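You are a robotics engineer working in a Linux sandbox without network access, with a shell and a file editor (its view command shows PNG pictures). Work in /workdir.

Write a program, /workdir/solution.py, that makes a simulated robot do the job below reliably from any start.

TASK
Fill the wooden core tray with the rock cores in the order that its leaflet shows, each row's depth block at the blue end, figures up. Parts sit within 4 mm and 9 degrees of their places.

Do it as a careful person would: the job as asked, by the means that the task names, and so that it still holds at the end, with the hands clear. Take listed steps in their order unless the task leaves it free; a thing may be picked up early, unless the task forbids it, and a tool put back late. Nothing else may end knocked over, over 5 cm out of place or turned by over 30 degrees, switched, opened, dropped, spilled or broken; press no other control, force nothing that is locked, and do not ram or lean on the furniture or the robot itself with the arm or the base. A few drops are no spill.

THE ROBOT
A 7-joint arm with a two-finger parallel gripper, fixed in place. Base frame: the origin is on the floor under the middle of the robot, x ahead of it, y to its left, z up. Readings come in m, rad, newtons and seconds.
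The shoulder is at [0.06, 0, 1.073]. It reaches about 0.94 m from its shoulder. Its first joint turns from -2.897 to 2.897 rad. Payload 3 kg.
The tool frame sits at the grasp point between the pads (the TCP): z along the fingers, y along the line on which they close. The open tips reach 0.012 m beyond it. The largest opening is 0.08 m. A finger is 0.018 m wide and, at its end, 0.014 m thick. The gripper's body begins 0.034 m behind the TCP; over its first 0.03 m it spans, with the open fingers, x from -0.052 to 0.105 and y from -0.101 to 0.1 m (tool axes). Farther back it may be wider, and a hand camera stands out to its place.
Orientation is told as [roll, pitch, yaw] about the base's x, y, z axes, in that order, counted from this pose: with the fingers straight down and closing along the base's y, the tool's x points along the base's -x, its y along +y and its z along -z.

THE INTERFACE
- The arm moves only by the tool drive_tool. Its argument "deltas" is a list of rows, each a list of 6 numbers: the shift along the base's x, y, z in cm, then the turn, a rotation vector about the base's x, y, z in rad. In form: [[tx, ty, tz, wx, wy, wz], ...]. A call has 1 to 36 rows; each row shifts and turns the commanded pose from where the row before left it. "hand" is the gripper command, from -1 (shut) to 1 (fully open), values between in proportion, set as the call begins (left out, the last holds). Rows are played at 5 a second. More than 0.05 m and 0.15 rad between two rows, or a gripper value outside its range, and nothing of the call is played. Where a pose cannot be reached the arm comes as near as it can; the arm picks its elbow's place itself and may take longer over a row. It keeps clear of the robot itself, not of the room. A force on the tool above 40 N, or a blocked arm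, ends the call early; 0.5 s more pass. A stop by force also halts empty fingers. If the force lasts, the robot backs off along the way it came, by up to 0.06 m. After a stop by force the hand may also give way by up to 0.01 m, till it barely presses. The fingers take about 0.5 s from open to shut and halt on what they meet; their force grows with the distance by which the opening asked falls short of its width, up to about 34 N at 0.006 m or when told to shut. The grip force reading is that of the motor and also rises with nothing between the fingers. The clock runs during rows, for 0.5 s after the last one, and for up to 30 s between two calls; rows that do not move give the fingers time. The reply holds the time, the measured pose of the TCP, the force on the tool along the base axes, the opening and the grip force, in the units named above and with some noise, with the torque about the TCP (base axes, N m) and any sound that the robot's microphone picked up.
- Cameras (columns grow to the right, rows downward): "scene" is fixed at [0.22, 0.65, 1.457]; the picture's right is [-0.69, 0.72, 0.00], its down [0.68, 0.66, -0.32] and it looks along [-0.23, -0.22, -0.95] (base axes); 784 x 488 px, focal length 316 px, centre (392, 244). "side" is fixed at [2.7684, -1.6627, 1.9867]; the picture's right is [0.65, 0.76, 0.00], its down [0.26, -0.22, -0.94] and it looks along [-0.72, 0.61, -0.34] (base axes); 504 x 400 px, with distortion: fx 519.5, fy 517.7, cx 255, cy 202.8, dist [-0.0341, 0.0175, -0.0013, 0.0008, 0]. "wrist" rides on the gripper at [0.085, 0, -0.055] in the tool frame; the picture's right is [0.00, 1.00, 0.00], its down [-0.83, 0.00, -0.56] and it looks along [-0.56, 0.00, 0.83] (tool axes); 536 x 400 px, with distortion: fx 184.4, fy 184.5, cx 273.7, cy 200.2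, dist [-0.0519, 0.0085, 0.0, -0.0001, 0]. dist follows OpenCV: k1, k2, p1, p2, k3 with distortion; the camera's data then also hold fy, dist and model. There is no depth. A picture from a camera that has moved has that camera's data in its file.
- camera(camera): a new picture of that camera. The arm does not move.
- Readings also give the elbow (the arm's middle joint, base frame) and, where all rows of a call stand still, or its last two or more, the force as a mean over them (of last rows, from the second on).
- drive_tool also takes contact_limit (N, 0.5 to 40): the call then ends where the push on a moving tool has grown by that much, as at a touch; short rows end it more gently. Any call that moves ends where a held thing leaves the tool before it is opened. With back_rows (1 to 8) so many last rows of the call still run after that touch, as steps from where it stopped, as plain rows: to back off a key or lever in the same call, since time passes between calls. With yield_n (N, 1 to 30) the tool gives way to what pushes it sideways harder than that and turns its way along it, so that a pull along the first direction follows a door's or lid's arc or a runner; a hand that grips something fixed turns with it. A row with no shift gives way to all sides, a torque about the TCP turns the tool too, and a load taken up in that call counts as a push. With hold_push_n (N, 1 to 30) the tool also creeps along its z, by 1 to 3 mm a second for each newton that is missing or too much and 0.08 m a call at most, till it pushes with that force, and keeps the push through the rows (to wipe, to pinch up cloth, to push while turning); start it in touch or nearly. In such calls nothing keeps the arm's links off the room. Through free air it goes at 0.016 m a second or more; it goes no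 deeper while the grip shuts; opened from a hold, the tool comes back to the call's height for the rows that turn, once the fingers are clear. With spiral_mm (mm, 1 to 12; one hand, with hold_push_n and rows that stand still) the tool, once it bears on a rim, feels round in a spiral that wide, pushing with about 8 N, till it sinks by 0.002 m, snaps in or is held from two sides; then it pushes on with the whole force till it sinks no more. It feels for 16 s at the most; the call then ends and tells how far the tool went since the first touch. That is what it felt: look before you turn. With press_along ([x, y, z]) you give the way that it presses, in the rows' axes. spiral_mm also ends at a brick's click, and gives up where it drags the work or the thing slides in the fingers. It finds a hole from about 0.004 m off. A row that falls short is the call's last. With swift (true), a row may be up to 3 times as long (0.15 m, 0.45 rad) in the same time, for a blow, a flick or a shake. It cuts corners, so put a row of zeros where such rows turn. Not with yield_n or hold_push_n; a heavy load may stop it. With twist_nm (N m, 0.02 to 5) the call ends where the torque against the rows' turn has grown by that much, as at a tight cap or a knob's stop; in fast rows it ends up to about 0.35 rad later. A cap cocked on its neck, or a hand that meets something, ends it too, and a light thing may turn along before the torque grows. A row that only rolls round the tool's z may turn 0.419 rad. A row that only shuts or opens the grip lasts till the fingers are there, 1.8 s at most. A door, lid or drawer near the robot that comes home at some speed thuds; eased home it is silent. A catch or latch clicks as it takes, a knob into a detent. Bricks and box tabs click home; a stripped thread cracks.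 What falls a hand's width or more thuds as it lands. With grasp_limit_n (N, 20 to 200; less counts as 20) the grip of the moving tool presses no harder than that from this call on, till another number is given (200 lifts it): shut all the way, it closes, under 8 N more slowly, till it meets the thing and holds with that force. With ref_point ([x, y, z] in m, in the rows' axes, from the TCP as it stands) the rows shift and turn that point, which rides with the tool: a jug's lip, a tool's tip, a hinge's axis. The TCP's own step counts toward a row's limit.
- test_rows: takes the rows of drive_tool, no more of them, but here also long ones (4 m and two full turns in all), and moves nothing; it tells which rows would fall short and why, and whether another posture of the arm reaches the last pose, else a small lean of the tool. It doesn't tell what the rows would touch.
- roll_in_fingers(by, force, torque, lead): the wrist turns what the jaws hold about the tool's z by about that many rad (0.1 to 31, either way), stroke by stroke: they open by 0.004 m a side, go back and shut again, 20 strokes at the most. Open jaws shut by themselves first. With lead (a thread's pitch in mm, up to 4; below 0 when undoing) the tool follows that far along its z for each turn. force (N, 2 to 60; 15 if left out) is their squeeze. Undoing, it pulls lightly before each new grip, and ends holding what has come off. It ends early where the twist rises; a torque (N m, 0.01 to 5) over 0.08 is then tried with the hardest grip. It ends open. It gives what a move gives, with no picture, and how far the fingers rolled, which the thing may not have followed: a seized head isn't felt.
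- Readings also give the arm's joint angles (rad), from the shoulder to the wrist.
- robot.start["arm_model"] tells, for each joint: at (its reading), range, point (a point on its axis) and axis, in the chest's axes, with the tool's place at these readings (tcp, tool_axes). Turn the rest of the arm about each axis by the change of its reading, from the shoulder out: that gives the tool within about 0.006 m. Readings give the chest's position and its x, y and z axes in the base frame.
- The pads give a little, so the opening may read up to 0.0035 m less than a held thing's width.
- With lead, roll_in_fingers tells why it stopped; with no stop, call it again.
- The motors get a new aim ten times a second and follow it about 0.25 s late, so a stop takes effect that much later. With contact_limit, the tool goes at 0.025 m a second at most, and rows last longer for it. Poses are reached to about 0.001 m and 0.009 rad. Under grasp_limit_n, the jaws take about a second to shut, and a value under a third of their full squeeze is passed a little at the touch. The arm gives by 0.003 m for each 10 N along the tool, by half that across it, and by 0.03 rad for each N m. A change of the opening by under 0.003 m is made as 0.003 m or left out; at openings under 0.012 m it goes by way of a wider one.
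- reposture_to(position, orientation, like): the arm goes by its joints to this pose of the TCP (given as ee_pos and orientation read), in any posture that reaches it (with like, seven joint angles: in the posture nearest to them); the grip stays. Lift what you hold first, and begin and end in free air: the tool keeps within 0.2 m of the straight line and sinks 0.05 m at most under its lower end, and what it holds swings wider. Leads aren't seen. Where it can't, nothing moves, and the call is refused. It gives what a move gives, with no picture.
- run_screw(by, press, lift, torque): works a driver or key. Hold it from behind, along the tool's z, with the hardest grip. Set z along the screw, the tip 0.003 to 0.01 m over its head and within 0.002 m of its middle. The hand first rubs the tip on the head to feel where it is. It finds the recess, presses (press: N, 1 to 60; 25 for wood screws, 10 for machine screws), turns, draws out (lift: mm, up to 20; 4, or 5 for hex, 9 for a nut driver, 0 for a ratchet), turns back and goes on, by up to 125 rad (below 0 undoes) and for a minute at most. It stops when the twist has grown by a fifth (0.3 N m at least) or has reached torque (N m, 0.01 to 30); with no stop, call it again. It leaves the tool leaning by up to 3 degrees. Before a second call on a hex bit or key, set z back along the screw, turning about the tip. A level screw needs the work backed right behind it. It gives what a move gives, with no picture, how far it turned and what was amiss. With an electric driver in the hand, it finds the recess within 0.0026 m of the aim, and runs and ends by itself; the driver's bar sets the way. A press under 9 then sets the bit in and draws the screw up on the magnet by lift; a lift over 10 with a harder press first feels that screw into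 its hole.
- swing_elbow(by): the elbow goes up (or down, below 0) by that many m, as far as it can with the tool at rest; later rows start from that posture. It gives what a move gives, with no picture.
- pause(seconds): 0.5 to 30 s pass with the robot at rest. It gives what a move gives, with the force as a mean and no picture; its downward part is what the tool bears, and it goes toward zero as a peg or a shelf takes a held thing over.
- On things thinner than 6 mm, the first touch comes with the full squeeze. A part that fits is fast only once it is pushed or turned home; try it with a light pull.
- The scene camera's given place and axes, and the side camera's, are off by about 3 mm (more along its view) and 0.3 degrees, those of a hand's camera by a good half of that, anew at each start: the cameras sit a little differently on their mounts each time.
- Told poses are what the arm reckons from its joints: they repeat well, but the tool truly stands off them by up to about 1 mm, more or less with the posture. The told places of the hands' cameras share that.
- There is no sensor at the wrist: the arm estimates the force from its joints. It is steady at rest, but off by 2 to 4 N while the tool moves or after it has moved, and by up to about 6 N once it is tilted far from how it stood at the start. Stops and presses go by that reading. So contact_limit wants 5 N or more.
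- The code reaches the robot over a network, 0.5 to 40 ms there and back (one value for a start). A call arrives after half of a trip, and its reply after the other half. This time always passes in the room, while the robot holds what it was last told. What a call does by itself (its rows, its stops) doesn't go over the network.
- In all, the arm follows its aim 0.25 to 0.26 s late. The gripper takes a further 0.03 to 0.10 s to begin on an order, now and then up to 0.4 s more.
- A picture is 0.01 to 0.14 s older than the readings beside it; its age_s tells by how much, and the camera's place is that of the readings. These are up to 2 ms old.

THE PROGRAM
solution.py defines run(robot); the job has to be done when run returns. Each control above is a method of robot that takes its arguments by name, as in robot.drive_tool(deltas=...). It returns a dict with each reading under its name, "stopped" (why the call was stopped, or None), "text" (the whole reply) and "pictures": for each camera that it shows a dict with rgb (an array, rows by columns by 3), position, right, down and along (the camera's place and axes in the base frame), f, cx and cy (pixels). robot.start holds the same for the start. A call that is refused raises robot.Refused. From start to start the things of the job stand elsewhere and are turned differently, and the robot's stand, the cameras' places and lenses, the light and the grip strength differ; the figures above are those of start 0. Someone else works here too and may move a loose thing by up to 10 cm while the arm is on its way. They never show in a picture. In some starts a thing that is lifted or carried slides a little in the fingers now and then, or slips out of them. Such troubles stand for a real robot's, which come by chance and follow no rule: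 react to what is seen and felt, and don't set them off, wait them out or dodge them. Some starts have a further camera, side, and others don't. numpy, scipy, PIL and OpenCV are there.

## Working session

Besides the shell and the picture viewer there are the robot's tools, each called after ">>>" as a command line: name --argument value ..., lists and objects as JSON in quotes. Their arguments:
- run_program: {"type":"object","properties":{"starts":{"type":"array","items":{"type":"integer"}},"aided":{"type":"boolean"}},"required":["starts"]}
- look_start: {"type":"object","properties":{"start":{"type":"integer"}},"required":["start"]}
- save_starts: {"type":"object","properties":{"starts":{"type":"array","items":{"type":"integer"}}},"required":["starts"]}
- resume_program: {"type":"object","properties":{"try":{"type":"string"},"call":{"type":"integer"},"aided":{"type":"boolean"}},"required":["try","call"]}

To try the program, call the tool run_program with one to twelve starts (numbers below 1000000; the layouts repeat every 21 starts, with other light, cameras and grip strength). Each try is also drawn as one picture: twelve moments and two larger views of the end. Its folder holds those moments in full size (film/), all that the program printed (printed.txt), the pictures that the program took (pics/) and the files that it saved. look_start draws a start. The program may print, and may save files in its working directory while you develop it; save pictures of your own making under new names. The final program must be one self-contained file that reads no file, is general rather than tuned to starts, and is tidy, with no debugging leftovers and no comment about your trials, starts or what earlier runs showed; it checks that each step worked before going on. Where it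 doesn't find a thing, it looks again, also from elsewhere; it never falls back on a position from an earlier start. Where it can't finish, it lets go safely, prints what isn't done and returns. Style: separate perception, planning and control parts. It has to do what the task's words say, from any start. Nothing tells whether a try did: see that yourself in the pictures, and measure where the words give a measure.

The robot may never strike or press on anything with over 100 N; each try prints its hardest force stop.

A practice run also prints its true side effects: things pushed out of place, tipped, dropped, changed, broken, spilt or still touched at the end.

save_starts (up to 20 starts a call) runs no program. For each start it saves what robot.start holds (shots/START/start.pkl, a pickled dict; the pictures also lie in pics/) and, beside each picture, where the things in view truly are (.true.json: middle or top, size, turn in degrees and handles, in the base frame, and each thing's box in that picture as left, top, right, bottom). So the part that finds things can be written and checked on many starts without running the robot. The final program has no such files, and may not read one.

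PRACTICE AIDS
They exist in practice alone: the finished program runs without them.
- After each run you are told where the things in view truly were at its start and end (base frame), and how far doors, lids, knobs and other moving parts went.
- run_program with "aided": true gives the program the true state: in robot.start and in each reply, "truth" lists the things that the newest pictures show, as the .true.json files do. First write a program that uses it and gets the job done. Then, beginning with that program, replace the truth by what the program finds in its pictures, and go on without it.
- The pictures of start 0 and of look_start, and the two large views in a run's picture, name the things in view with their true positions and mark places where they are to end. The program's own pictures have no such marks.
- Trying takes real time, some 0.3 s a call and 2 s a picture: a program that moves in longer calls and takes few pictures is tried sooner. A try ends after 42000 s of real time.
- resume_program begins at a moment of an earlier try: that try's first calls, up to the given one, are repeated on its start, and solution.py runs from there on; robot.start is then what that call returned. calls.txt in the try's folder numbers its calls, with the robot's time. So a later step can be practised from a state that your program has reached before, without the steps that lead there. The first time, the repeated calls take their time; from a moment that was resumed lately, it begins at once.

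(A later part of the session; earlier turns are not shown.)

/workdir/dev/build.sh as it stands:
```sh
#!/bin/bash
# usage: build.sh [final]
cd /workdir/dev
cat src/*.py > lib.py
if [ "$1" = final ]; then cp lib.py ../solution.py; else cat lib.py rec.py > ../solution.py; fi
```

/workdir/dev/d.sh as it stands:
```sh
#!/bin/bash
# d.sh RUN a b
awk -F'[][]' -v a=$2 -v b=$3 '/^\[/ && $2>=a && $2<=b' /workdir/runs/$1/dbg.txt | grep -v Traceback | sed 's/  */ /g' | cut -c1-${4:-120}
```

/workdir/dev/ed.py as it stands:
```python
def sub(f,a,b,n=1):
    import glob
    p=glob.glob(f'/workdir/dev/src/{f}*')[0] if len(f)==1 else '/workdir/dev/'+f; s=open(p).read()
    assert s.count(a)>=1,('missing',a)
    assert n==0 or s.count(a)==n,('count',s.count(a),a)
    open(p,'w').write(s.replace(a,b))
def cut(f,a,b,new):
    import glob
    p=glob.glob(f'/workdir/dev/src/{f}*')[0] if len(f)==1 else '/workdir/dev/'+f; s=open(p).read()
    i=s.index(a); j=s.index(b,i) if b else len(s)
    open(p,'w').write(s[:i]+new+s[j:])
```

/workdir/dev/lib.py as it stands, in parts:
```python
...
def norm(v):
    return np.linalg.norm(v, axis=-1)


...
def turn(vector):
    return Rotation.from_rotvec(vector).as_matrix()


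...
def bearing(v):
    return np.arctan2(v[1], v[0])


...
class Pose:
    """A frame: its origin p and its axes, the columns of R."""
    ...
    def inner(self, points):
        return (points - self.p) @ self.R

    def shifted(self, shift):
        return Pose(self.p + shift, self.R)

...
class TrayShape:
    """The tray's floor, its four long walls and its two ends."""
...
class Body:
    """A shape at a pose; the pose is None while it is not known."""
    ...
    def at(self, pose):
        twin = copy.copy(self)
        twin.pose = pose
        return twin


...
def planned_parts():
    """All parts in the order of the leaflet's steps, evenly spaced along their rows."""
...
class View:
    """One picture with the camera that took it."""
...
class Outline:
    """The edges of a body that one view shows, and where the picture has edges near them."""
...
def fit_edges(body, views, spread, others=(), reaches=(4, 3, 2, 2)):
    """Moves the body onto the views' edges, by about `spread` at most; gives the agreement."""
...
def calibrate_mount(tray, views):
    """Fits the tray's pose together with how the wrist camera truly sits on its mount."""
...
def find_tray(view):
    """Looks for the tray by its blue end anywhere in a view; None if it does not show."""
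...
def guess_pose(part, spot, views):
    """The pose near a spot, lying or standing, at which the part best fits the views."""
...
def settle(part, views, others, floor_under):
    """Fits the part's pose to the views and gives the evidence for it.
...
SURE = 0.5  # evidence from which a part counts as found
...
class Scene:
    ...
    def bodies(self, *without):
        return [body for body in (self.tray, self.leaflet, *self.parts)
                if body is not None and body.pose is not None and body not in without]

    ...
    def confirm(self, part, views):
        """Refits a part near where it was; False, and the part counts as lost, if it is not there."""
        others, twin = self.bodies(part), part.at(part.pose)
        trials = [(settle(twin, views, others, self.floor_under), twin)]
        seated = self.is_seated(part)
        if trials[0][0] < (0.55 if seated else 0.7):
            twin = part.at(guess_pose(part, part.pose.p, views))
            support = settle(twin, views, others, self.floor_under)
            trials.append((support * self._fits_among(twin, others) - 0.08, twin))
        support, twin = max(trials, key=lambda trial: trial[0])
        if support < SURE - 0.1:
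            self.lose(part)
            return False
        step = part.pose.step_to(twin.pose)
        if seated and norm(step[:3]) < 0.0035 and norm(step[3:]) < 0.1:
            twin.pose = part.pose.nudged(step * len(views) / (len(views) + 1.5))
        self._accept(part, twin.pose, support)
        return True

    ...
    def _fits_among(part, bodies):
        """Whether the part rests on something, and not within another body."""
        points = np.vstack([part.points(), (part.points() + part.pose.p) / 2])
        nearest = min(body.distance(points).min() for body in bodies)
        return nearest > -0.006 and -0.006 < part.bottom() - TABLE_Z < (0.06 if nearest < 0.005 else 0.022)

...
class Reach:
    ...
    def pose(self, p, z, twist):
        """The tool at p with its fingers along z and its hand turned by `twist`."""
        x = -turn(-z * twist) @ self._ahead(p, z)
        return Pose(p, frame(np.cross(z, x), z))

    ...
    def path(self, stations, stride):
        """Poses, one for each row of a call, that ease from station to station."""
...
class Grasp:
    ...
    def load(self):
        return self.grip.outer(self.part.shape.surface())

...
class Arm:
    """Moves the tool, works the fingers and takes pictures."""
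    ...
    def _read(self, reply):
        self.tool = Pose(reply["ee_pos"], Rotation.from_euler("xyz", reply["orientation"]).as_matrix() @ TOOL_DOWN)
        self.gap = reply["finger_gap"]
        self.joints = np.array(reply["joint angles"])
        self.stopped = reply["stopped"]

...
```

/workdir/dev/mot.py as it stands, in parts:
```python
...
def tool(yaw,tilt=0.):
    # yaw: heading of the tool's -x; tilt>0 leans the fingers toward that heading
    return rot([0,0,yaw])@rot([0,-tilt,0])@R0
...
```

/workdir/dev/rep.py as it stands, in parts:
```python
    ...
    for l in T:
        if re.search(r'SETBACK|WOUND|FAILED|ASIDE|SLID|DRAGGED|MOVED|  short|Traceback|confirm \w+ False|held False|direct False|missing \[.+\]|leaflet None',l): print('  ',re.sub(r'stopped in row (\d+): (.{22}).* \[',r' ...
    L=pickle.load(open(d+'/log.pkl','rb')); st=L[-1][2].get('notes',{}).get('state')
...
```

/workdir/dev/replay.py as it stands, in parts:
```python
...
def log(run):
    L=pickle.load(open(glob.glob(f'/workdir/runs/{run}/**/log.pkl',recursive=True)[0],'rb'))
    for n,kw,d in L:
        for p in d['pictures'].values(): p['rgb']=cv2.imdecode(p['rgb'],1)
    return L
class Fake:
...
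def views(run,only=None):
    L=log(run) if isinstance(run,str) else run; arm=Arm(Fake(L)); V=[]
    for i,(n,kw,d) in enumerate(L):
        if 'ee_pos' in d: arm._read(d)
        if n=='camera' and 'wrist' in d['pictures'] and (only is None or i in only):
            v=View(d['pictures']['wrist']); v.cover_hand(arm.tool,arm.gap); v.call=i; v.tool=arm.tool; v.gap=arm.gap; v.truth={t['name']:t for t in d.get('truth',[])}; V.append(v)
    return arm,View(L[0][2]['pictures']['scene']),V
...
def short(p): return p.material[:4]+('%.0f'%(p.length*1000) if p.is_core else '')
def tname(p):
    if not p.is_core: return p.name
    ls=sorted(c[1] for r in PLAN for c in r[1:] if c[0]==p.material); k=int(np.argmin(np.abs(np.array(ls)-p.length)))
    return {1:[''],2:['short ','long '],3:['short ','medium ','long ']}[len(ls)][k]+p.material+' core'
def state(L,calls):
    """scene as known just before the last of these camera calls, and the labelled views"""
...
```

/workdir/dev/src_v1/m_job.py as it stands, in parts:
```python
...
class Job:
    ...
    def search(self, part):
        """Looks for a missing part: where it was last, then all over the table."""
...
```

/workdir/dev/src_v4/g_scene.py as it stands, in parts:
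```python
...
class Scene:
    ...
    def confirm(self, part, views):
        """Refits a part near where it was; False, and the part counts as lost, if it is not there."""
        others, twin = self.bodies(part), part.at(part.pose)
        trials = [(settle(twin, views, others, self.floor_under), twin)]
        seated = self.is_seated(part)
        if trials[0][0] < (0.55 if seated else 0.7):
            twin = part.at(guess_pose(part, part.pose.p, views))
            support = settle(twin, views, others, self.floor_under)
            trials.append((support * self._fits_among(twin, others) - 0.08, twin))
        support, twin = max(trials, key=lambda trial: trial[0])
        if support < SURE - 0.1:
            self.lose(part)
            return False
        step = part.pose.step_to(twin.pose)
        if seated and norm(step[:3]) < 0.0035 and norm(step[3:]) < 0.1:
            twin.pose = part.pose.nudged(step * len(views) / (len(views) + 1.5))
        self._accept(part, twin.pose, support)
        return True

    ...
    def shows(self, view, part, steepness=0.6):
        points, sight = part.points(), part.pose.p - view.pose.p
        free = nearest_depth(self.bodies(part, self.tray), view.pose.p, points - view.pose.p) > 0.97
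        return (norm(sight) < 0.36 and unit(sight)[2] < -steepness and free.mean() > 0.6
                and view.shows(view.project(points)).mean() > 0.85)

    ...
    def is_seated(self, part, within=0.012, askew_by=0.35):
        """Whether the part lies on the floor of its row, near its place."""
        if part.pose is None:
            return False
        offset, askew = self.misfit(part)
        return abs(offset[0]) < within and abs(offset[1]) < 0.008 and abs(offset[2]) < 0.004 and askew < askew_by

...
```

```bash
cd /workdir/dev; python rep.py 015 > /tmp/r.txt; wc -l /tmp/r.txt; grep -E '^==|seen x|true x' /tmp/r.txt; awk '/start36/,/seen x/' /tmp/r.txt | head -50
```

```text
730 /tmp/r.txt
== 015_start41 [324] cpu 56.6908
   seen x -1.5 0.9 -0.8 0.8 1.0 -0.3 -0.8 0.1 0.4 -0.1 -0.6 0.5 0.0 -0.3 0.1 -0.7 max xy 2.3
   true x -1.6 1.4 -0.7 0.5 0.6 -0.5 -0.7 -0.2 -0.3 -0.4 -0.3 0.1 -0.9 -1.3 -0.0 -0.5 max 2.7 maxy 2.6
== 015_start30 [332] cpu 53.7585
   seen x 1.8 -0.5 0.2 -0.5 -0.5 -0.9 0.1 1.2 -0.6 -1.2 -0.9 -0.0 -0.1 -0.1 -0.6 -0.3 max xy 1.9
   true x 3.1 0.1 0.2 -0.0 -0.2 -0.4 1.5 1.4 0.7 -0.9 -0.6 -0.2 -0.6 -0.1 -0.5 0.1 max 3.2 maxy 0.9
== 015_start31 [334] cpu 59.0297
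   seen x -0.1 -1.4 0.3 -1.3 -1.6 -0.3 -0.6 -0.0 -1.6 -0.4 -0.6 -0.8 0.1 -0.9 -0.8 -1.2 max xy 2.2
   true x 0.1 -1.2 0.6 -1.4 -1.5 -0.7 0.2 -0.6 -1.3 -0.9 -0.6 -0.8 0.7 -0.7 -0.1 -0.5 max 3.3 maxy 2.9
== 015_start28 [356] cpu 71.5257
   seen x 0.1 -0.1 0.8 -0.7 0.4 0.1 -1.6 -0.7 -0.5 -0.3 -1.2 0.2 -0.4 -0.7 -0.4 -1.4 max xy 2.0
   true x 0.5 0.5 0.6 -1.6 0.2 0.0 -1.1 -1.2 -0.9 -0.5 -0.2 0.2 -0.2 -0.7 -0.1 -0.5 max 3.0 maxy 2.9
== 015_start40 [892] cpu 314.9917
   seen x -0.0 -0.5 0.9 0.2 -0.8 -0.4 -2.2 0.1 -1.2 -0.7 -0.7 0.4 -0.4 -0.7 -0.3 -163.6 max xy 248.4
   true x -0.2 -0.1 0.9 0.8 -0.4 -0.6 -1.7 -0.8 -0.5 -1.2 0.2 -0.5 0.1 -0.3 0.2 -363.7 max 872.3 maxy 241.8
== 015_start36 [4914] cpu 853.5183
   seen x 0.6 -93.5 373.3 0.4 -0.4 -0.8 -1.1 -0.0 -1.0 0.2 -1.3 -2.0 -0.6 294.2 -0.1 -0.9 max xy 373.3
   true x 0.6 -92.4 373.0 -16.8 -0.4 -0.8 -0.2 -0.8 -1.0 0.3 -1.0 -13.7 -0.5 293.9 -11.0 -0.9 max 373.2 maxy 190.4
== 015_start36 [4914] cpu 853.5183
   [40]   short row 7 the force on the tool  [1.8, -1.7, 9.4]
   [45]   short row 8 the force on the tool  [1.0, -0.4, 8.4]
   [50]   short row 8 the force on the tool  [0.4, 0.1, 8.2]
   [50] PUT_IN FAILED
   [51] ASIDE yell [-0.2154, -0.1391, 0.0317]
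   [74]   short row 7 the force on the tool  [2.2, -1.3, 8.8]
   [79]   short row 7 the force on the tool  [1.4, -0.8, 8.8]
   [84]   short row 7 the force on the tool  [-0.2, 0.4, 7.9]
   [84] PUT_IN FAILED
   [85] ASIDE yell [-0.214, -0.1385, 0.0324]
   [108]   short row 6 the force on the tool  [1.7, -1.7, 8.9]
   [113]   short row 6 the force on the tool  [0.9, -0.6, 8.7]
   [118]   short row 6 the force on the tool  [-0.2, 0.6, 8.9]
   [118] PUT_IN FAILED
   [119] ASIDE yell [-0.2147, -0.1388, 0.0313]
   [142]   short row 7 the force on the tool  [2.1, -1.4, 9.1]
   [147]   short row 7 the force on the tool  [1.3, -0.5, 8.9]
   [152]   short row 7 the force on the tool  [-0.3, -0.1, 8.4]
   [152] PUT_IN FAILED
   [153] ASIDE yell [-0.2156, -0.1391, 0.0319]
   [176]   short row 8 the force on the tool  [1.4, -1.5, 8.0]
   [181]   short row 6 the force on the tool  [1.6, -0.3, 8.2]
   [186]   short row 7 the force on the tool  [0.2, -0.0, 7.9]
   [186] PUT_IN FAILED
   [187] ASIDE yell [-0.2145, -0.1387, 0.0323]
   [210]   short row 7 the force on the tool  [1.7, -1.2, 8.2]
   [215]   short row 8 the force on the tool  [1.0, -1.0, 7.7]
   [220]   short row 7 the force on the tool  [0.5, 0.0, 7.7]
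   [220] PUT_IN FAILED
   [221] ASIDE yell [0.2306, -0.0369, 0.0334]
   [244]   short row 7 the force on the tool  [1.9, -1.4, 8.5]
   [249]   short row 7 the force on the tool  [1.0, -1.1, 8.5]
   [254]   short row 8 the force on the tool  [0.4, 0.4, 8.2]
   [254] PUT_IN FAILED
   [255] ASIDE yell [0.2294, -0.0356, 0.0312]
   [278]   short row 7 the force on the tool  [1.8, -1.5, 8.6]
   [283]   short row 8 the force on the tool  [1.6, -0.1, 8.4]
   [288]   short row 7 the force on the tool  [0.8, 0.3, 8.4]
   [288] PUT_IN FAILED
   [289] ASIDE yell [0.2295, -0.0357, 0.032]
   [312]   short row 8 the force on the tool  [1.9, -2.1, 8.7]
   [317]   short row 8 the force on the tool  [1.7, -1.3, 8.3]
   [322]   short row 7 the force on the tool  [0.4, -0.2, 8.3]
   [322] PUT_IN FAILED
   [323] ASIDE yell [0.2297, -0.036, 0.0317]
   [342]   short row 5 the held thing left th [-0.3, 0.2, -29.1]
   [342] SETBACK the red depth block left the fingers
   [358]   short row 10 the held thing left th [26.9, -167.5, 0.2]
   [358] SETBACK the red depth block left the fingers
```

```bash
cd /workdir/dev; ./d.sh 015_start36 0 60 150| grep -v lettering; grep -E 'refit_tray' ../runs/015_start36/dbg.txt | head -5;  grep calib ../runs/015_start*/dbg.txt; grep -E 'SEAT|FAILED|PICKED' ../runs/015_start36/dbg.txt | cut -c1-90 | awk '{print $2,$3,($2=="SEAT"?$4$5$6:"")}' | head -150 | tr '\n' ';' | sed 's/PICKED //g;s/PUT_IN //g;s/ ;/;/g'
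```

```text
[12] calib 0.8001999855041504 [-1.7, -0.7, 0.2] [0.4031, 0.4249, 0.7394] -45.0275
[12] leaflet [0.5974, 0.5759, 0.8736]
[28] leaflet [0.5971, 0.5763, 0.8735]
[28] review 13 missing []
[30] confirm yell True 1 [0.92, 0.88] err [0.7, -0.8, -0.6]
[32] confirm yell True 1 [1.0, 0.99] err [1.1, -0.7, -0.6]
[32] confirm yell True 2 [0.97, 0.96] err [0.9, -0.7, -0.6]
[35] PICKED yell tilt 0 w [36.0, 50.0, 36.1] grip [-2.9, -0.0, 11.5] twist 0.5 direct True
[38] held True [0.97, 0.97, 0.97] [0.0, 0.0, 0.0] err [-1.2, 0.5, -0.2]
[40] short stopped in row 7: the force on the tool changed by as much as was asked; the commanded pose now lies on the row's line, as far along as the
[43] held True [0.87, 0.94, 0.96] [0.2, -0.6, 0.0] err [-1.4, 0.2, -1.2]
[45] short stopped in row 8: the force on the tool changed by as much as was asked; the commanded pose now lies on the row's line, as far along as the
[48] held True [0.96, 0.93, 0.93] [0.0, 0.0, 0.0] err [-0.7, 0.2, -1.1]
[50] short stopped in row 8: the force on the tool changed by as much as was asked; the commanded pose now lies on the row's line, as far along as the
[50] PUT_IN FAILED
[51] ASIDE yell [-0.2154, -0.1391, 0.0317]
[53] held True [0.98, 1.0, 1.0] [-0.0, -0.0, 0.0] err [-1.3, 0.4, -0.9]
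[1135] refit_tray 0.945900022983551 [0.4134, 0.4144, 0.7392] -45.0307
[1675] refit_tray 0.9196000099182129 [0.4141, 0.4144, 0.7394] -45.0882
[2210] refit_tray 0.880299985408783 [0.4138, 0.4141, 0.7393] -44.9777
[2720] refit_tray 0.9591000080108643 [0.414, 0.4144, 0.7393] -45.0808
[3830] refit_tray 0.9469000101089478 [0.4143, 0.4144, 0.7394] -45.1491
../runs/015_start28/dbg.txt:[12] calib 0.9611999988555908 [0.0, -1.2, -3.0] [0.5346, 0.1, 0.7396] -89.9959
../runs/015_start30/dbg.txt:[12] calib 0.896399974822998 [-2.2, -0.5, 4.7] [0.6851, 0.0002, 0.7397] -89.9188
../runs/015_start31/dbg.txt:[12] calib 0.9484000205993652 [-1.2, 0.8, 4.7] [0.5348, 0.1505, 0.739] -90.0711
../runs/015_start36/dbg.txt:[12] calib 0.8001999855041504 [-1.7, -0.7, 0.2] [0.4031, 0.4249, 0.7394] -45.0275
../runs/015_start40/dbg.txt:[12] calib 0.9509999752044678 [-2.4, -1.1, -0.9] [0.6853, 0.05, 0.7401] -89.8713
../runs/015_start41/dbg.txt:[12] calib 0.9307000041007996 [-0.8, -0.8, -3.4] [0.4138, 0.4129, 0.7396] -44.9123
yell;FAILED;yell;FAILED;yell;FAILED;yell;FAILED;yell;FAILED;yell;FAILED;yell;FAILED;yell;FAILED;yell;FAILED;red;red;red;red;FAILED;red;FAILED;red;FAILED;red;FAILED;red;FAILED;red;FAILED;whit;FAILED;whit;FAILED;whit;FAILED;whit;FAILED;whit;FAILED;whit;FAILED;whit;FAILED;whit;FAILED;whit;FAILED;sand95;SEAT sand95 [-0.6,0.5,0.0];sand40;SEAT sand40 [-0.1,-0.4,0.0];sand65;SEAT sand65 [0.0,0.3,0.0];lime72;SEAT lime72 [-1.6,-0.1,0.0];lime48;SEAT lime48 [-0.9,0.5,0.0];lime96;SEAT lime96 [-0.4,0.5,0.0];schi48;SEAT schi48 [-1.5,-0.2,0.0];schi80;SEAT schi80 [0.1,-0.8,0.0];basa68;SEAT basa68 [-0.7,-0.9,0.0];basa40;SEAT basa40 [-0.4,0.2,0.0];gran40;SEAT gran40 [-0.5,-0.4,0.0];gran72;SEAT gran72 [-0.9,0.1,0.0];gnei52;gnei52;SEAT gnei52 [-1.0,-0.1,0.0];lime48;yell;SEAT yell [-0.0,1.1,0.0];red;FAILED;red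;FAILED;red;FAILED;red;FAILED;red;FAILED;red;FAILED;red;red;FAILED;red;FAILED;whit;FAILED;whit;FAILED;whit;FAILED;whit;FAILED;whit;FAILED;whit;FAILED;whit;whit;whit;lime72;schi48;sand65;SEAT sand65 [-0.7,0.7,0.0];lime72;SEAT lime72 [-0.7,0.5,0.0];lime96;sand40;SEAT sand40 [-1.0,-0.0,0.0];basa40;lime48;SEAT lime48 [-0.7,0.2,0.0];gran40;lime96;SEAT lime96 [-0.4,0.5,0.0];gnei52;schi48;FAILED;schi48;schi48;FAILED;schi48;FAILED;schi48;FAILED;schi48;FAILED;schi48;FAILED;schi48;FAILED;basa40;SEAT basa40 [-0.7,-0.1,0.0];gran40;FAILED;gran40;FAILED;
```

```bash
cd /workdir/dev; cat > mk.py <<'E'
"""keeps the first 30 calls of each run in a small file"""
import pickle,glob,os
os.makedirs('/tmp/first',exist_ok=True)
for f in sorted(glob.glob('/workdir/runs/0[1-9][0-9]_*/log.pkl')):
    r=f.split('/')[-2]; o=f'/tmp/first/{r}.pkl'
    if not os.path.exists(o) and r[:3] not in('012','010'): pickle.dump(pickle.load(open(f,'rb'))[:30],open(o,'wb'))
E
ls -la ../runs/015_start36/log.pkl; du -sh ../runs; df -h /workdir | tail -1; python mk.py; ls /tmp/first
```

```text
-rw-r--r-- 1 agent agent 466106924 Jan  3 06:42 ../runs/015_start36/log.pkl
2.4G	../runs
/dev/vda        252G  3.8G   78G   5% /
011_start1.pkl
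011_start13.pkl
011_start3.pkl
011_start4.pkl
013_start2.pkl
014_start2.pkl
015_start28.pkl
015_start30.pkl
015_start31.pkl
015_start36.pkl
015_start40.pkl
015_start41.pkl
```

```bash
cd /workdir/dev; cat >> replay.py <<'E'
def first(run):
    L=pickle.load(open(f'/tmp/first/{run}.pkl','rb'))
    for n,kw,d in L:
        for p in d['pictures'].values(): p['rgb']=cv2.imdecode(p['rgb'],1)
    return L
E
cat > t10.py <<'E'
from replay import *
L=first('015_start36'); arm,sc,V=views(L); V=V[:5]
t=find_tray(View(L[1][2]['pictures']['scene'])); print(t.p,np.degrees(bearing(t.R[:,0])))
ims=[]
for k,p in enumerate(((0.4031, 0.4249, 0.7394),(0.4138, 0.4141, 0.7393))):
    tray=Body(TrayShape(),Pose(p,turn(Z*-np.pi/4)))
    for v in V: v.pose=v.told
    tw=tray.at(tray.pose); print('raw',fit_edges(tw,V,np.array([0.005, 0.005, 0, 0, 0, 0.03])))
    m,f=calibrate_mount(tray,V); print(f,m.p,tray.pose.p)
    for v in (V[0],V[2]):
        im=v.rgb.astype(np.uint8).copy()
        for q in Outline(v,tray).pixels: cv2.circle(im,tuple(np.round(q).astype(int).tolist()),0,(255,0,255),-1)
        ims.append(im)
cv2.imwrite('t.png',np.vstack([np.hstack(ims[:2]),np.hstack(ims[2:])])[...,::-1])
E
python t10.py
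```

```text
[0.41277196 0.41358451 0.74      ] -45.08569560738767
raw 0.56118554
0.7948691 [-0.00166783 -0.00072993  0.00025123] [0.40309586 0.42485872 0.73940047]
raw 0.5746247
0.92242426 [-0.00177398 -0.00074989  0.00038213] [0.41388993 0.41407486 0.7392531 ]
```

View /workdir/dev/t.png

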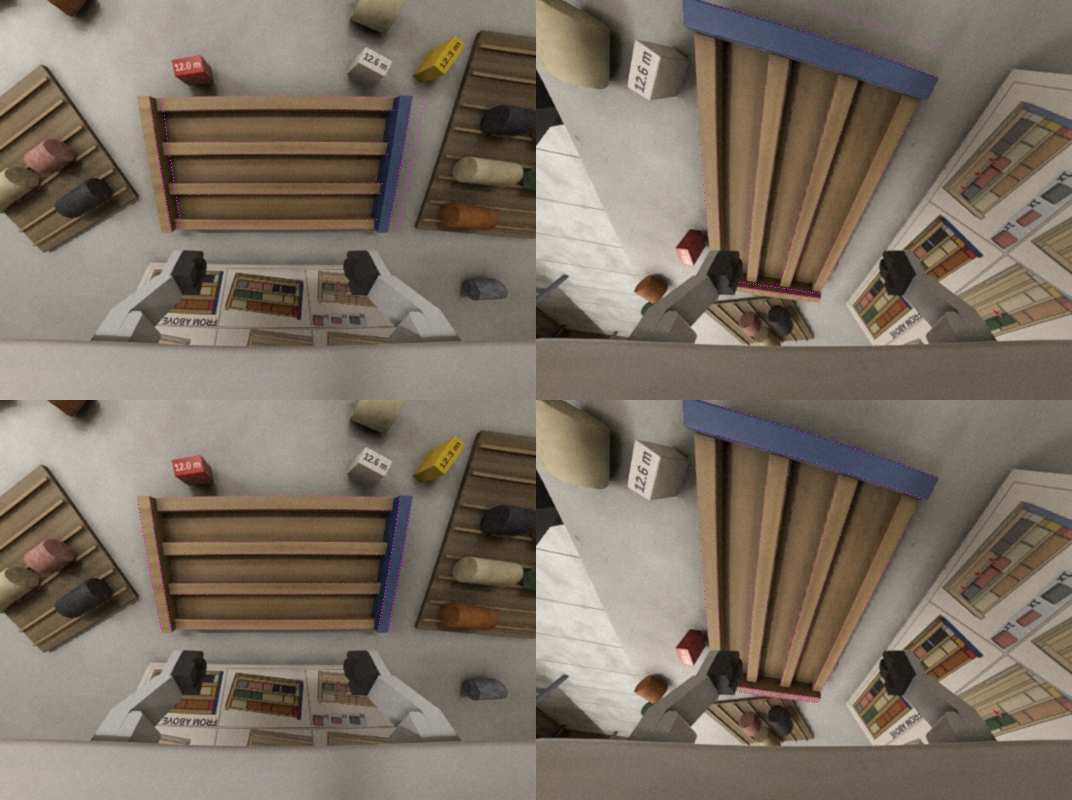

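```bash
cd /workdir/dev; awk '/start40/,/seen x/' /tmp/r.txt | head -14; cat > slips.py <<'E'
"""all slips: where, how fast, where the part went"""
from replay import *
import sys,re
for f in sorted(sum([glob.glob(f'/workdir/runs/{a}*/log.pkl') for a in sys.argv[1:]],[])):
    D=open(f.replace('log.pkl','dbg.txt')).read()
    if 'left the fingers' not in D: continue
    L=pickle.load(open(f,'rb')); arm=Arm(Fake(L)); P={p.name:p for p in planned_parts()}
    tray=Pose(*[d['notes']['state']['tray'] for n,k,d in L if 'state' in d.get('notes',{})][-1])
    for m in re.finditer(r'\[(\d+)\] SETBACK the (.*) left the fingers',D):
        i=int(m[1]); p=P[m[2]]
        while i>0 and 'left the tool' not in (L[i][2].get('stopped') or '') and int(m[1])-i<3: i-=1
        n,kw,d=L[i]; arm._read(d); row=re.search(r'row (\d+)',d['stopped'] or 'row 1'); row=int(row[1]); v=np.array(kw.get('deltas',[[0]*6]))[row-1]
        later=[t for n,k,e in L[i:i+12] for t in e.get('truth',[]) if t['name']==tname(p)]
        print(f[14:-8],i,short(p),'at',np.round(tray.inner(arm.tool.p),3),'row',row,'/',len(kw.get('deltas',[])),'v',np.round(v[:3]@tray.R*5),'axis',np.round(arm.tool.R[:,0]@tray.R,1)[:2],'->',[np.round(tray.inner(np.array(t['centre'])),3).tolist() for t in later[:1]+later[-1:]])
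E
python slips.py 009 011 015
```

```text
== 015_start40 [892] cpu 314.9917
   [35] PICKED yell tilt 0 w [18.0, 32.0, 18.0] grip [-3.5, 0.0, 12.2] twist 0.2 direct False
   [36] ASIDE yell [-0.039, -0.1484, 0.0311]
   [276]   short row 6 the held thing left th [-0.7, 0.3, -8.6]
   [276] SETBACK the 40 mm granite core left the fingers
   [323] PICKED gnei52 tilt 40 w [36.0, 50.0, 35.6] grip [4.1, 0.0, 14.1] twist 2.4 direct False
   [324] ASIDE gnei52 [-0.4562, -0.1484, 0.0393]
   [343] PICKED gnei52 tilt 50 w [36.0, 50.0, 36.7] grip [-18.6, -0.0, 11.2] twist 1.7 direct False
   [344] ASIDE gnei52 [0.478, -0.1062, 0.026]
   [345]   short row 22 the held thing left th [-23.8, 603.0, 15.1]
   [345] SETBACK the 52 mm gneiss core left the fingers
   [351] review 3 missing ['gnei52']
   [373] review 11 missing ['gnei52']
   [395] review 11 missing ['gnei52']
009_start1 54 red at [ 0.073 -0.135  0.096] row 7 / 25 v [-6.  5. -0.] axis [ 0.9 -0.5] -> [[0.009, -0.202, 0.01], [0.009, -0.202, 0.01]]
009_start13 37 yell at [-0.112 -0.026  0.096] row 11 / 14 v [-5.  5. -0.] axis [ 1.  -0.2] -> [[-0.075, -0.029, 0.048], [-0.075, -0.029, 0.048]]
009_start13 213 red at [ 0.072 -0.143  0.079] row 6 / 9 v [-0.  0.  4.] axis [ 1.  -0.1] -> [[0.108, -0.15, 0.01], [0.108, -0.15, 0.01]]
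009_start13 622 gnei52 at [-0.403  0.159  0.089] row 8 / 8 v [0. 0. 0.] axis [ 1.  -0.1] -> [[-0.373, 0.065, 0.034], [-0.373, 0.055, 0.027]]
011_start1 284 gran40 at [0.235 0.007 0.088] row 4 / 20 v [-6. -2. -0.] axis [1.  0.2] -> [[0.258, 0.013, 0.027], [0.258, 0.013, 0.027]]
011_start13 104 sand40 at [ 0.332 -0.198  0.084] row 7 / 8 v [-0. -0.  4.] axis [-0.8 -0.6] -> [[0.333, -0.199, 0.018], [0.366, -0.157, 0.018]]
011_start13 145 sand65 at [-0.294  0.141  0.066] row 5 / 8 v [-0. -0.  5.] axis [ 1.  -0.2] -> [[-0.293, 0.141, 0.026], [-0.293, 0.141, 0.026]]
011_start3 71 whit at [-0.137 -0.055  0.095] row 12 / 12 v [0. 0. 0.] axis [1. 0.] -> [[-0.116, -0.055, 0.041], [-0.116, -0.056, 0.041]]
011_start3 280 basa68 at [ 0.046 -0.052  0.088] row 17 / 27 v [-9. -0. -0.] axis [1. 0.] -> [[0.084, -0.053, 0.034], [0.084, -0.053, 0.034]]
015_start36 342 red at [ 0.101 -0.124  0.067] row 5 / 9 v [0. 0. 5.] axis [ 0.1 -1. ] -> [[0.096, -0.123, 0.02], [0.096, -0.123, 0.02]]
015_start36 358 red at [-0.014 -0.045  0.096] row 10 / 21 v [-8.  6.  0.] axis [ 0.7 -0.7] -> [[-0.008, -0.051, 0.032], [-0.008, -0.051, 0.032]]
015_start36 1384 red at [-0.165  0.01   0.094] row 9 / 13 v [ 4.  7. -0.] axis [1.  0.1] -> [[-0.178, -0.013, 0.02], [-0.178, -0.013, 0.02]]
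015_start36 1663 whit at [ 0.234 -0.059  0.092] row 8 / 9 v [0. 0. 3.] axis [ 0.7 -0.7] -> [[0.255, -0.083, 0.01], [0.255, -0.083, 0.01]]
015_start36 1870 basa40 at [-0.055 -0.057  0.091] row 6 / 7 v [0. 0. 3.] axis [ 1. -0.] -> [[-0.056, -0.057, 0.034], [-0.056, -0.057, 0.034]]
015_start36 1937 gnei52 at [ 0.106 -0.056  0.081] row 5 / 7 v [0. 0. 4.] axis [ 1. -0.] -> [[0.105, -0.058, 0.034], [0.105, -0.058, 0.034]]
015_start36 1986 schi48 at [ 0.204 -0.046  0.088] row 18 / 30 v [-9.  2. -0.] axis [ 1.  -0.3] -> [[0.223, -0.05, 0.019], [0.223, -0.05, 0.019]]
015_start36 3818 gran40 at [0.224 0.09  0.089] row 7 / 24 v [-7. -4. -0.] axis [ 0.9 -0.3] -> [[0.296, 0.152, 0.019], [0.379, 0.247, 0.019]]
015_start40 276 gran40 at [ 0.257 -0.012  0.08 ] row 6 / 8 v [-0.  0.  4.] axis [ 1.  -0.1] -> [[0.257, -0.012, 0.026], [0.356, -0.016, 0.026]]
015_start40 345 gnei52 at [-0.124 -0.129  0.105] row 22 / 32 v [ 8.  0. -0.] axis [0.9 0.4] -> [[-0.132, -0.153, 0.018], [-0.241, -0.297, -0.722]]
```

```bash
cd /workdir/dev; cat > t10.py <<'E'
from replay import *
import os
os.makedirs('/tmp/slip',exist_ok=True)
for run,cases in (('015_start40',((345,'gneiss core'),(276,'short granite core'))),('011_start13',((104,'short sandstone core'),)),('009_start13',((622,'gneiss core'),)),('011_start1',((284,'short granite core'),)),('015_start36',((3818,'short granite core'),(1986,'short schist core')))):
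    L=pickle.load(open(f'/workdir/runs/{run}/log.pkl','rb')); arm=Arm(Fake(L))
    tray=Pose(*[d['notes']['state']['tray'] for n,k,d in L if 'state' in d.get('notes',{})][-1])
    for i,name in cases:
        t0=L[i][2]['clock']; print(run,i,name,'pics in drive reply:',list(L[i][2]['pictures']),L[i][2].get('sound'))
        for n,k,e in L[i:i+16]:
            for t in e.get('truth',[]):
                if t['name']==name: print('   %.1f'%(e['clock']-t0),n[:3],np.round(tray.inner(np.array(t['centre']))*1000).astype(int),t.get('yaw'),end=';')
        print()
E
python t10.py
```

```text
015_start40 345 gneiss core pics in drive reply: [] None
   0.0 dri [-132 -153   18] -75.0;   1.1 dri [-108 -239   18] -75.0;Traceback (most recent call last):
  File "/workdir/dev/t10.py", line 11, in <module>
    if t['name']==name: print('   %.1f'%(e['clock']-t0),n[:3],np.round(tray.inner(np.array(t['centre']))*1000).astype(int),t.get('yaw'),end=';')
                                         ~^^^^^^^^^
KeyError: 'clock'
```

```bash
cd /workdir/dev; sed -i "s/if t\['name'\]==name:/if t['name']==name and 'clock' in e:/; s/L\[i:i+16\]/L[i:i+24]/; s/,n\[:3\]//" t10.py; python t10.py; python - <<'E'
import pickle
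L=pickle.load(open('/workdir/runs/015_start40/log.pkl','rb'))
print(L[345][2]['text']); print([ (k,v) for k,v in L[347][2].items() if k not in('pictures','truth','notes')], {k:v for k,v in L[347][2]['pictures']['wrist'].items() if k!='rgb'})
E
./d.sh 015_start40 312 345 130
```

```text
015_start40 345 gneiss core pics in drive reply: [] None
   0.0 [-132 -153   18] -75.0;   1.1 [-108 -239   18] -75.0;   2.8 [-312 -221 -721] -44.0;   4.5 [-251 -286 -722] -47.0;   8.6 [-241 -297 -722] -47.0;   10.5 [-241 -297 -722] -47.0;   12.3 [-241 -297 -722] -47.0;   16.6 [-241 -297 -722] -47.0;   18.6 [-241 -297 -722] -47.0;   20.7 [-241 -297 -722] -47.0;   24.4 [-241 -297 -722] -47.0;   26.6 [-241 -297 -722] -47.0;   28.7 [-241 -297 -722] -47.0;
015_start40 276 short granite core pics in drive reply: [] None
   0.0 [257 -12  26] -92.0;   1.8 [356 -16  26] -93.0;   3.4 [356 -16  26] -93.0;   5.0 [356 -16  26] -93.0;   7.6 [356 -16  26] -93.0;   9.3 [356 -16  26] -93.0;   11.0 [356 -16  26] -93.0;   14.1 [356 -16  26] -93.0;   15.6 [355 -17  26] -94.0;   17.8 [355 -17  82] -94.0;   23.3 [  1 -55  82] -90.0;   24.6 [  3 -54  77] -90.0;   26.9 [  1 -56  50] -90.0;   28.5 [  1 -55  36] -90.0;   29.8 [  1 -55  33] -90.0;   31.3 [  1 -55  33] -90.0;   32.9 [  1 -55  33] -90.0;
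011_start13 104 short sandstone core pics in drive reply: [] None
   0.0 [ 333 -199   18] 171.0;   1.6 [ 333 -199   18] 171.0;   3.2 [ 333 -199   18] 171.0;   4.8 [ 333 -199   18] 171.0;   7.2 [ 333 -199   18] 171.0;   8.8 [ 366 -157   18] 172.0;   11.1 [ 366 -157   18] 172.0;   12.6 [ 366 -157   18] 172.0;   14.3 [ 366 -157   18] 172.0;   16.8 [ 366 -157   18] 172.0;   18.3 [ 366 -157   18] 172.0;   19.8 [ 366 -157   18] 172.0;   23.3 [ 366 -157   18] 172.0;   24.8 [ 366 -156   18] 173.0;
009_start13 622 gneiss core pics in drive reply: [] None
   0.0 [-373   65   34] -38.0;   1.5 [-373   55   27] -55.0;   3.1 [-373   55   27] -55.0;   6.3 [-373   55   27] -55.0;   10.9 [-373   55   27] -55.0;   12.4 [-373   55   27] -55.0;   13.9 [-373   55   27] -55.0;   17.0 [-373   55   27] -55.0;   18.5 [-373   55   27] -55.0;   20.4 [-373   55   82] -55.0;   24.9 [-108   -5  102] -44.0;   29.2 [124 -55  82] -44.0;   30.2 [123 -55  76] -45.0;   32.0 [122 -55  62] -45.0;   34.0 [122 -55  36] -45.0;   35.4 [122 -55  34] -45.0;   36.9 [123 -55  34] -45.0;   38.4 [123 -55  34] -45.0;
011_start1 284 short granite core pics in drive reply: [] None
   0.0 [258  13  27] -31.0;   1.2 [258  13  27] -31.0;   2.9 [258  13  27] -31.0;   4.6 [258  13  27] -31.0;   7.1 [258  13  27] -31.0;   9.0 [258  13  27] -31.0;   10.8 [258  13  27] -31.0;   14.0 [258  13  27] -31.0;   15.5 [257  14  27] -30.0;   17.6 [257  14  84] -30.0;   22.0 [  2 -56  83] -45.0;   23.3 [  4 -55  78] -45.0;   25.7 [  1 -55  52] -45.0;   27.2 [  2 -55  37] -45.0;   28.6 [  2 -57  34] -45.0;   30.1 [  2 -57  34] -45.0;   31.7 [  2 -57  34] -45.0;
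015_start36 3818 short granite core pics in drive reply: [] None
   0.0 [296 152  19] -86.0;   2.1 [378 245  19] -86.0;   3.8 [379 247  19] -86.0;   5.3 [379 247  19] -86.0;   8.1 [379 247  19] -86.0;   10.1 [379 247  19] -86.0;   12.0 [379 247  19] -86.0;   16.3 [379 247  19] -86.0;   18.4 [379 247  19] -86.0;   20.5 [379 247  19] -86.0;   24.4 [379 247  19] -86.0;   26.7 [379 247  19] -86.0;   29.0 [379 247  19] -86.0;
015_start36 1986 short schist core pics in drive reply: [] None
   0.0 [223 -50  19] -66.0;   2.2 [223 -50  19] -66.0;   3.9 [223 -50  19] -66.0;   5.6 [223 -50  19] -66.0;   9.9 [223 -50  19] -66.0;   11.8 [223 -50  19] -66.0;   13.5 [223 -50  19] -66.0;   17.0 [223 -50  19] -66.0;   18.6 [223 -49  19] -66.0;   20.7 [223 -50  84] -66.0;   24.1 [42 -1 80] -45.0;   25.3 [43  0 79] -45.0;   26.7 [44 -1 71] -45.0;   27.9 [42 -1 84] -45.0;   28.8 [43  0 84] -45.0;   30.1 [43 -1 78] -45.0;   31.7 [44  1 70] -45.0;
clock: 602.5
ee_pos: [0.5564, 0.1747, 0.8452]
orientation: [-0.225, 0.07, 1.965]
ft_force: [-3.1, -0.3, 0.8]
wrist_torque: [-0.09, -0.11, -0.01]
finger_gap: 0.0
gripper_force: 25.4
joint angles: [-0.089, 0.328, 0.351, 2.412, -0.667, 0.23, -1.105]
elbow: [0.237, 0.013, 1.3471]
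joints allow a turn about the tool's z of: [4.538, -2.793]
chest position: [0.0001, -0.0001, 1.0731]
chest axes: [[1.0, 0.0001, -0.0001], [-0.0001, 1.0, 0.0], [0.0001, 0.0, 1.0]]
stopped in row 22: the held thing left the tool; the commanded pose is now the measured one
[('stopped', None), ('text', 'taken'), ('taken', '')] {'position': array([0.5948, 0.086 , 0.933 ]), 'right': array([-9.164e-01, -4.002e-01, -6.000e-04]), 'down': array([-0.3304,  0.7556,  0.5656]), 'along': array([-0.2259,  0.5185, -0.8247]), 'f': 184.4, 'cx': 273.7, 'cy': 200.2, 'fy': 184.5, 'dist': array([-0.0519,  0.0085,  0.    , -0.0001,  0.    ]), 'model': 'radial', 'age_s': 0.041}
[316] confirm gran72 True 1 [0.97, 0.93] err [0.3, 0.3, 0.1]
[316] confirm gran40 True 1 [0.96, 0.83] err [0.4, 0.4, 0.1]
[316] confirm schi48 True 1 [1.0, 0.85] err [0.9, 0.2, 0.1]
[316] confirm schi80 True 1 [0.94, 0.78] err [0.2, -0.1, 0.1]
[316] confirm basa40 True 1 [0.85, 0.72] err [0.2, 0.6, 0.1]
[316] SEAT gran72 [-0.0, -0.2, 0.0] 0.1 deg
[318] confirm gnei52 True 1 [0.52, 0.62] err [-1.4, 0.6, 3.3]
[320] confirm gnei52 True 1 [0.5, 0.47] err [-1.0, 0.6, 3.1]
[320] confirm gnei52 True 2 [0.56, 0.53] err [-1.2, 0.6, 2.5]
[323] PICKED gnei52 tilt 40 w [36.0, 50.0, 35.6] grip [4.1, 0.0, 14.1] twist 2.4 direct False
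[324] ASIDE gnei52 [-0.4562, -0.1484, 0.0393]
[326] held True [0.28, 0.92, 0.92] [4.2, -3.0, 0.0] err [-1.3, 0.2, -1.3]
[335] confirm gnei52 True 3 [0.71, 0.68] err [-0.1, 0.3, 0.5]
[338] confirm gnei52 True 1 [0.49, 0.91] err [-2.1, 3.1, -1.7]
[340] confirm gnei52 True 1 [0.44, 0.74] err [-1.1, 1.1, 2.0]
[340] confirm gnei52 True 2 [0.61, 0.85] err [-1.7, 3.3, -1.3]
[343] PICKED gnei52 tilt 50 w [36.0, 50.0, 36.7] grip [-18.6, -0.0, 11.2] twist 1.7 direct False
[344] ASIDE gnei52 [0.478, -0.1062, 0.026]
[345] short stopped in row 22: the held thing left the tool; the commanded pose is now the measured one [-23.8, 603.0, 15.1]
[345] SETBACK the 52 mm gneiss core left the fingers
```

```bash
cd /workdir/dev; grep -E 'confirm (sand95|basa68|gran72)' ../runs/015_start36/dbg.txt | awk -F'[][]' '$2>1130' | sed 's/  */ /g' | awk 'NR%9==1' | head -30; echo; python - <<'E'
import re,glob,numpy as np
R=[]
for f in glob.glob('/workdir/runs/01[15]_*/dbg.txt'):
    for m in re.finditer(r'confirm (\w+) True (\d) \[(.*?)\] err \[(.*?)\]',open(f).read()):
        e=np.array(eval(m[4])); R.append((max(eval('['+m[3]+']')),abs(e[0]),np.linalg.norm(e),'36' in f))
R=np.array(R)
for lo in np.arange(.4,1,.05):
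    k=(R[:,0]>=lo)&(R[:,0]<lo+.05+1e-9); print('%.2f'%lo,'normal n',(k&(R[:,3]==0)).sum(),'bad',(k&(R[:,3]==0)&(R[:,1]>3)).sum(),' s36 n',(k&(R[:,3]==1)).sum(),'bad',(k&(R[:,3]==1)&(R[:,1]>3)).sum())
E
```

```text
[1135] confirm sand95 True 3 [0.73, 0.71] err [14.2, -0.6, -0.8]
[1669] confirm gran72 True 1 [0.54, 0.76] err [16.1, 0.6, -0.8]
[1847] confirm sand95 True 1 [0.71, 0.71] err [13.4, 0.1, -0.6]
[1992] confirm sand95 True 1 [0.79, 0.82] err [14.6, 0.1, -0.6]
[2579] confirm gran72 True 1 [0.69, 0.61] err [11.8, 0.7, -0.7]
[2601] confirm gran72 True 3 [0.67, 0.65] err [11.1, -0.2, -0.7]
[2619] confirm gran72 True 2 [0.8, 0.74] err [10.9, -0.1, -0.7]
[2645] confirm gran72 True 1 [0.76, 0.69] err [9.5, -0.1, -0.7]
[2670] confirm gran72 True 1 [0.8, 0.71] err [9.5, -0.1, -0.7]
[2720] confirm sand95 True 2 [0.8, 0.76] err [18.2, -0.2, -0.3]
[3968] confirm gran72 True 1 [0.82, 0.74] err [10.1, -0.2, -0.6]
[4913] confirm sand95 True 2 [0.76, 0.84] err [17.2, 0.5, -0.7]

0.40 normal n 3 bad 0  s36 n 1 bad 0
0.45 normal n 7 bad 0  s36 n 1 bad 0
0.50 normal n 12 bad 0  s36 n 1 bad 0
0.55 normal n 28 bad 1  s36 n 16 bad 11
0.60 normal n 42 bad 4  s36 n 40 bad 33
0.65 normal n 74 bad 1  s36 n 46 bad 38
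0.70 normal n 135 bad 0  s36 n 65 bad 37
0.75 normal n 201 bad 3  s36 n 88 bad 23
0.80 normal n 224 bad 1  s36 n 141 bad 13
0.85 normal n 251 bad 0  s36 n 175 bad 3
0.90 normal n 343 bad 0  s36 n 293 bad 0
0.95 normal n 665 bad 0  s36 n 340 bad 0
```

```bash
cd /workdir/dev; cat > mk2.py <<'E'
"""collects views of seated parts"""
from replay import *
import re
out=[]
for run in ('011_start4','011_start13','015_start28','015_start30','015_start31','015_start41'):
    L=pickle.load(open(f'/workdir/runs/{run}/log.pkl','rb')); D=open(f'/workdir/runs/{run}/dbg.txt').read()
    calls=[int(x) for x in re.findall(r'\[(\d+)\] SEAT',D)]
    out.append((run,[L[0]]+[L[i] for i in calls]))
pickle.dump(out,open('/tmp/seated.pkl','wb'))
E
python mk2.py; cat > b4.py <<'E'
from replay import *
import sys,time
rs=np.random.default_rng(1); R={}
for run,L in pickle.load(open('/tmp/seated.pkl','rb')):
    for n,kw,d in L:
        for p in d['pictures'].values(): p['rgb']=cv2.imdecode(p['rgb'],1)
    for i in range(1,len(L)):
        S,V=state(L,[i]); T=V[0].truth; ax=S.tray.pose.R[:,0]
        c=[p for p in S.parts if S.is_seated(p) and S.shows(V[0],p) and tname(p) in T]
        c.sort(key=lambda p:norm((p.pose.p-V[0].pose.p)))
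        for p in c[:2]:
            keep=p.pose; true=keep.shifted(ax*((np.array(T[tname(p)]['centre'])-keep.p)@ax))
            for off in (0,3,6,10):
                p.pose=true.shifted(ax*off*1e-3*rs.choice([-1,1]))
                ok=S.confirm(p,V); R.setdefault(off,[]).append(abs((p.pose.p-true.p)@ax)*1e3 if ok else -1)
                if off==0 and (not ok or R[0][-1]>2): print(run,i,short(p),R[0][-1])
            p.pose=keep
for off,e in R.items(): e=np.array(e); print(off,len(e),'lost',(e<0).sum(),'>2',(e>2).sum(),'>4',(e>4).sum(),'med %.1f'%np.median(e))
E
time python b4.py; sed -i 's/(0.55 if seated else 0.7)/0.86/' src/g_scene.py; ./build.sh; time python b4.py
```

```text
0 160 lost 0 >2 0 >4 0 med 0.2
3 160 lost 1 >2 69 >4 0 med 1.9
6 160 lost 4 >2 115 >4 104 med 5.4
10 160 lost 6 >2 105 >4 101 med 9.4
011_start13 2 red 2.353481119848356
0 160 lost 0 >2 1 >4 0 med 0.2
3 160 lost 1 >2 39 >4 0 med 1.8
6 160 lost 3 >2 34 >4 24 med 0.6
10 160 lost 4 >2 38 >4 31 med 0.6
real	0m48.169s
user	0m48.048s
sys	0m0.268s

real	1m11.403s
user	1m11.403s
sys	0m0.168s
```

```bash
cd /workdir/dev; cat > b5.py <<'E'
from replay import *
import sys,time,lib
rs=np.random.default_rng(1); R={}; EV=[]
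_s=lib.settle
def st(p,*a):
    r=_s(p,*a); EV.append('%.2f@%.0f'%(r,(p.pose.p-true.p)@ax*1e3)); return r
lib.settle=st
for run,L in pickle.load(open('/tmp/seated.pkl','rb')):
    for n,kw,d in L:
        for p in d['pictures'].values(): p['rgb']=cv2.imdecode(p['rgb'],1)
    for i in range(1,len(L)):
        S,V=state(L,[i]); T=V[0].truth; ax=S.tray.pose.R[:,0]
        c=[p for p in S.parts if S.is_seated(p) and S.shows(V[0],p) and tname(p) in T]
        c.sort(key=lambda p:norm((p.pose.p-V[0].pose.p)))
        for p in c[:2]:
            keep=p.pose; true=keep.shifted(ax*((np.array(T[tname(p)]['centre'])-keep.p)@ax))
            for off in (8,):
                p.pose=true.shifted(ax*off*1e-3*rs.choice([-1,1])); del EV[:]
                ok=S.confirm(p,V)
                if ok and abs((p.pose.p-true.p)@ax)>.004: st(p.at(true),V,S.bodies(p),S.floor_under); print(run[9:],i,short(p),EV)
            p.pose=keep
E
python b5.py
```

```text
4 4 sand95 ['0.83@-9', '0.89@1', '0.94@0']
4 4 red ['0.45@6', '0.83@-5', '0.93@1']
4 6 sand40 ['0.65@7', '0.66@-4', '0.99@0']
4 7 lime72 ['0.66@-7', '0.80@4', '0.98@0']
4 7 sand65 ['0.66@-8', '0.63@-4', '0.93@1']
4 8 lime48 ['0.50@7', '0.74@4', '0.80@-0']
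4 14 basa40 ['0.51@-8', '0.60@-3', '0.82@0']
13 4 sand95 ['0.78@10', '0.85@-1', '0.96@-1']
13 4 red ['0.60@-6', '0.84@-9', '0.80@-1']
13 6 sand40 ['0.63@6', '0.72@-5', '0.81@0']
13 7 sand65 ['0.73@-7', '0.74@-4', '0.97@-0']
13 8 yell ['0.65@-8', '1.00@-4', '0.98@-1']
13 9 lime96 ['0.65@-6', '0.76@4', '0.83@-1']
13 14 basa40 ['0.60@-7', '0.61@-3', '0.88@-0']
28 4 red ['0.49@-6', '0.81@-13', '0.80@-1']
28 5 sand95 ['0.87@4', '0.95@-0']
28 9 lime96 ['0.64@-6', '0.79@4', '0.88@0']
30 5 sand95 ['0.83@-5', '0.72@-3', '0.95@0']
30 6 sand40 ['0.62@6', '0.67@-7', '0.93@1']
31 7 sand40 ['0.59@-8', '0.62@-6', '0.96@0']
31 8 sand65 ['0.71@-9', '0.82@-4', '0.96@1']
31 10 lime96 ['0.64@6', '0.66@3', '0.88@-0']
```

```bash
cd /workdir/dev; cat > e1.py <<'E'
from ed import *
cut('g','        others, twin = self.bodies(part), part.at(part.pose)','        if support < SURE - 0.1','''        others, twin, seated = self.bodies(part), part.at(part.pose), self.is_seated(part)
        support = settle(twin, views, others, self.floor_under)
        trials, guesses = [(support, twin)], []
        if support < 0.88:
            guesses += [part.pose @ Pose(0.004 * k * X) for k in (-3, -2, -1, 1, 2, 3)]
        if support < (0.55 if seated else 0.7):
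            guesses.append(guess_pose(part, part.pose.p, views))
        for twin in map(part.at, guesses):
            support = settle(twin, views, others, self.floor_under)
            trials.append((support * self._fits_among(twin, others) - 0.08, twin))
        support, twin = max(trials, key=lambda trial: trial[0])
''')
E
python e1.py; ./build.sh; time python b4.py
```

```text
0 160 lost 0 >2 0 >4 0 med 0.2
3 160 lost 0 >2 35 >4 0 med 1.8
6 160 lost 0 >2 3 >4 0 med 0.5
10 160 lost 0 >2 2 >4 1 med 0.5
real	2m1.234s
user	2m1.216s
sys	0m0.184s
```

```bash
cd /workdir/dev; grep -E 'yell' ../runs/015_start30/dbg.txt | cut -c1-110 | head -20; ./d.sh 015_start30 34 46 | grep -v yell; awk '/start28/,/seen x/' /tmp/r.txt; awk '/start31/,/seen x/' /tmp/r.txt
```

```text
[30]      confirm yell True 1 [0.96, 0.95] err [-0.9, 0.2, -0.3]
[32]      confirm yell True 1 [0.99, 1.0] err [0.1, -0.1, -0.3]
[32]      confirm yell True 2 [0.99, 0.97] err [-0.9, -0.1, -0.3]
[35] PICKED yell tilt 0 w [36.0, 50.0, 35.8] grip [-2.7, -0.0, 11.6] twist -0.1 direct True
[45]      confirm yell True 1 [0.88, 0.89] err [-1.4, 0.8, -0.3]
[45] SEAT yell [0.1, 0.9, 0.0] 0.1 deg
[62]      confirm yell True 1 [0.81, 0.8] err [-3.1, 0.2, -0.3]
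[79]      confirm yell True 1 [0.87, 0.88] err [-1.4, -1.3, -0.3]
[96]      confirm yell True 1 [0.71, 0.64] err [-1.3, -0.8, -0.3]
[164]      confirm yell True 1 [0.74, 0.74] err [-1.5, -0.5, -0.3]
[232]      confirm yell True 1 [0.75, 0.7] err [-1.5, -0.2, -0.3]
[331]      confirm yell True 2 [0.9, 0.69] err [-1.3, -0.2, -0.0]
[332] FINAL yell [1.8, 0.6] red [-0.5, -0.1] whit [0.2, 0.1] sand95 [-0.5, 0.5] sand40 [-0.5, 0.2] sand65 [-0.
[38] held True [0.95, 0.96, 0.98] [0.0, 0.0, -0.0] err [-1.6, 0.6, -0.3]
[45] lettering [0.0, -0.0, 1.0] 0.106
== 015_start28 [356] cpu 71.5257
   [28] review 13 missing ['whit']
   [84] review 11 missing ['whit']
   seen x 0.1 -0.1 0.8 -0.7 0.4 0.1 -1.6 -0.7 -0.5 -0.3 -1.2 0.2 -0.4 -0.7 -0.4 -1.4 max xy 2.0
== 015_start31 [334] cpu 59.0297
   [72] SLID
   [87]   short row 6 the force on the tool  [0.4, -0.2, 1.5]
   [92]   short None [29.0, -163.7, 4.4]
   [94] UNWOUND [0.792, -0.379, 0.044, 2.649, 0.026, 0.873, 1.079]
   [96]      confirm sand95 False 1 [0.0, 0.0] none
   [96] SETBACK the 95 mm sandstone core is not where it was
   seen x -0.1 -1.4 0.3 -1.3 -1.6 -0.3 -0.6 -0.0 -1.6 -0.4 -0.6 -0.8 0.1 -0.9 -0.8 -1.2 max xy 2.2
```

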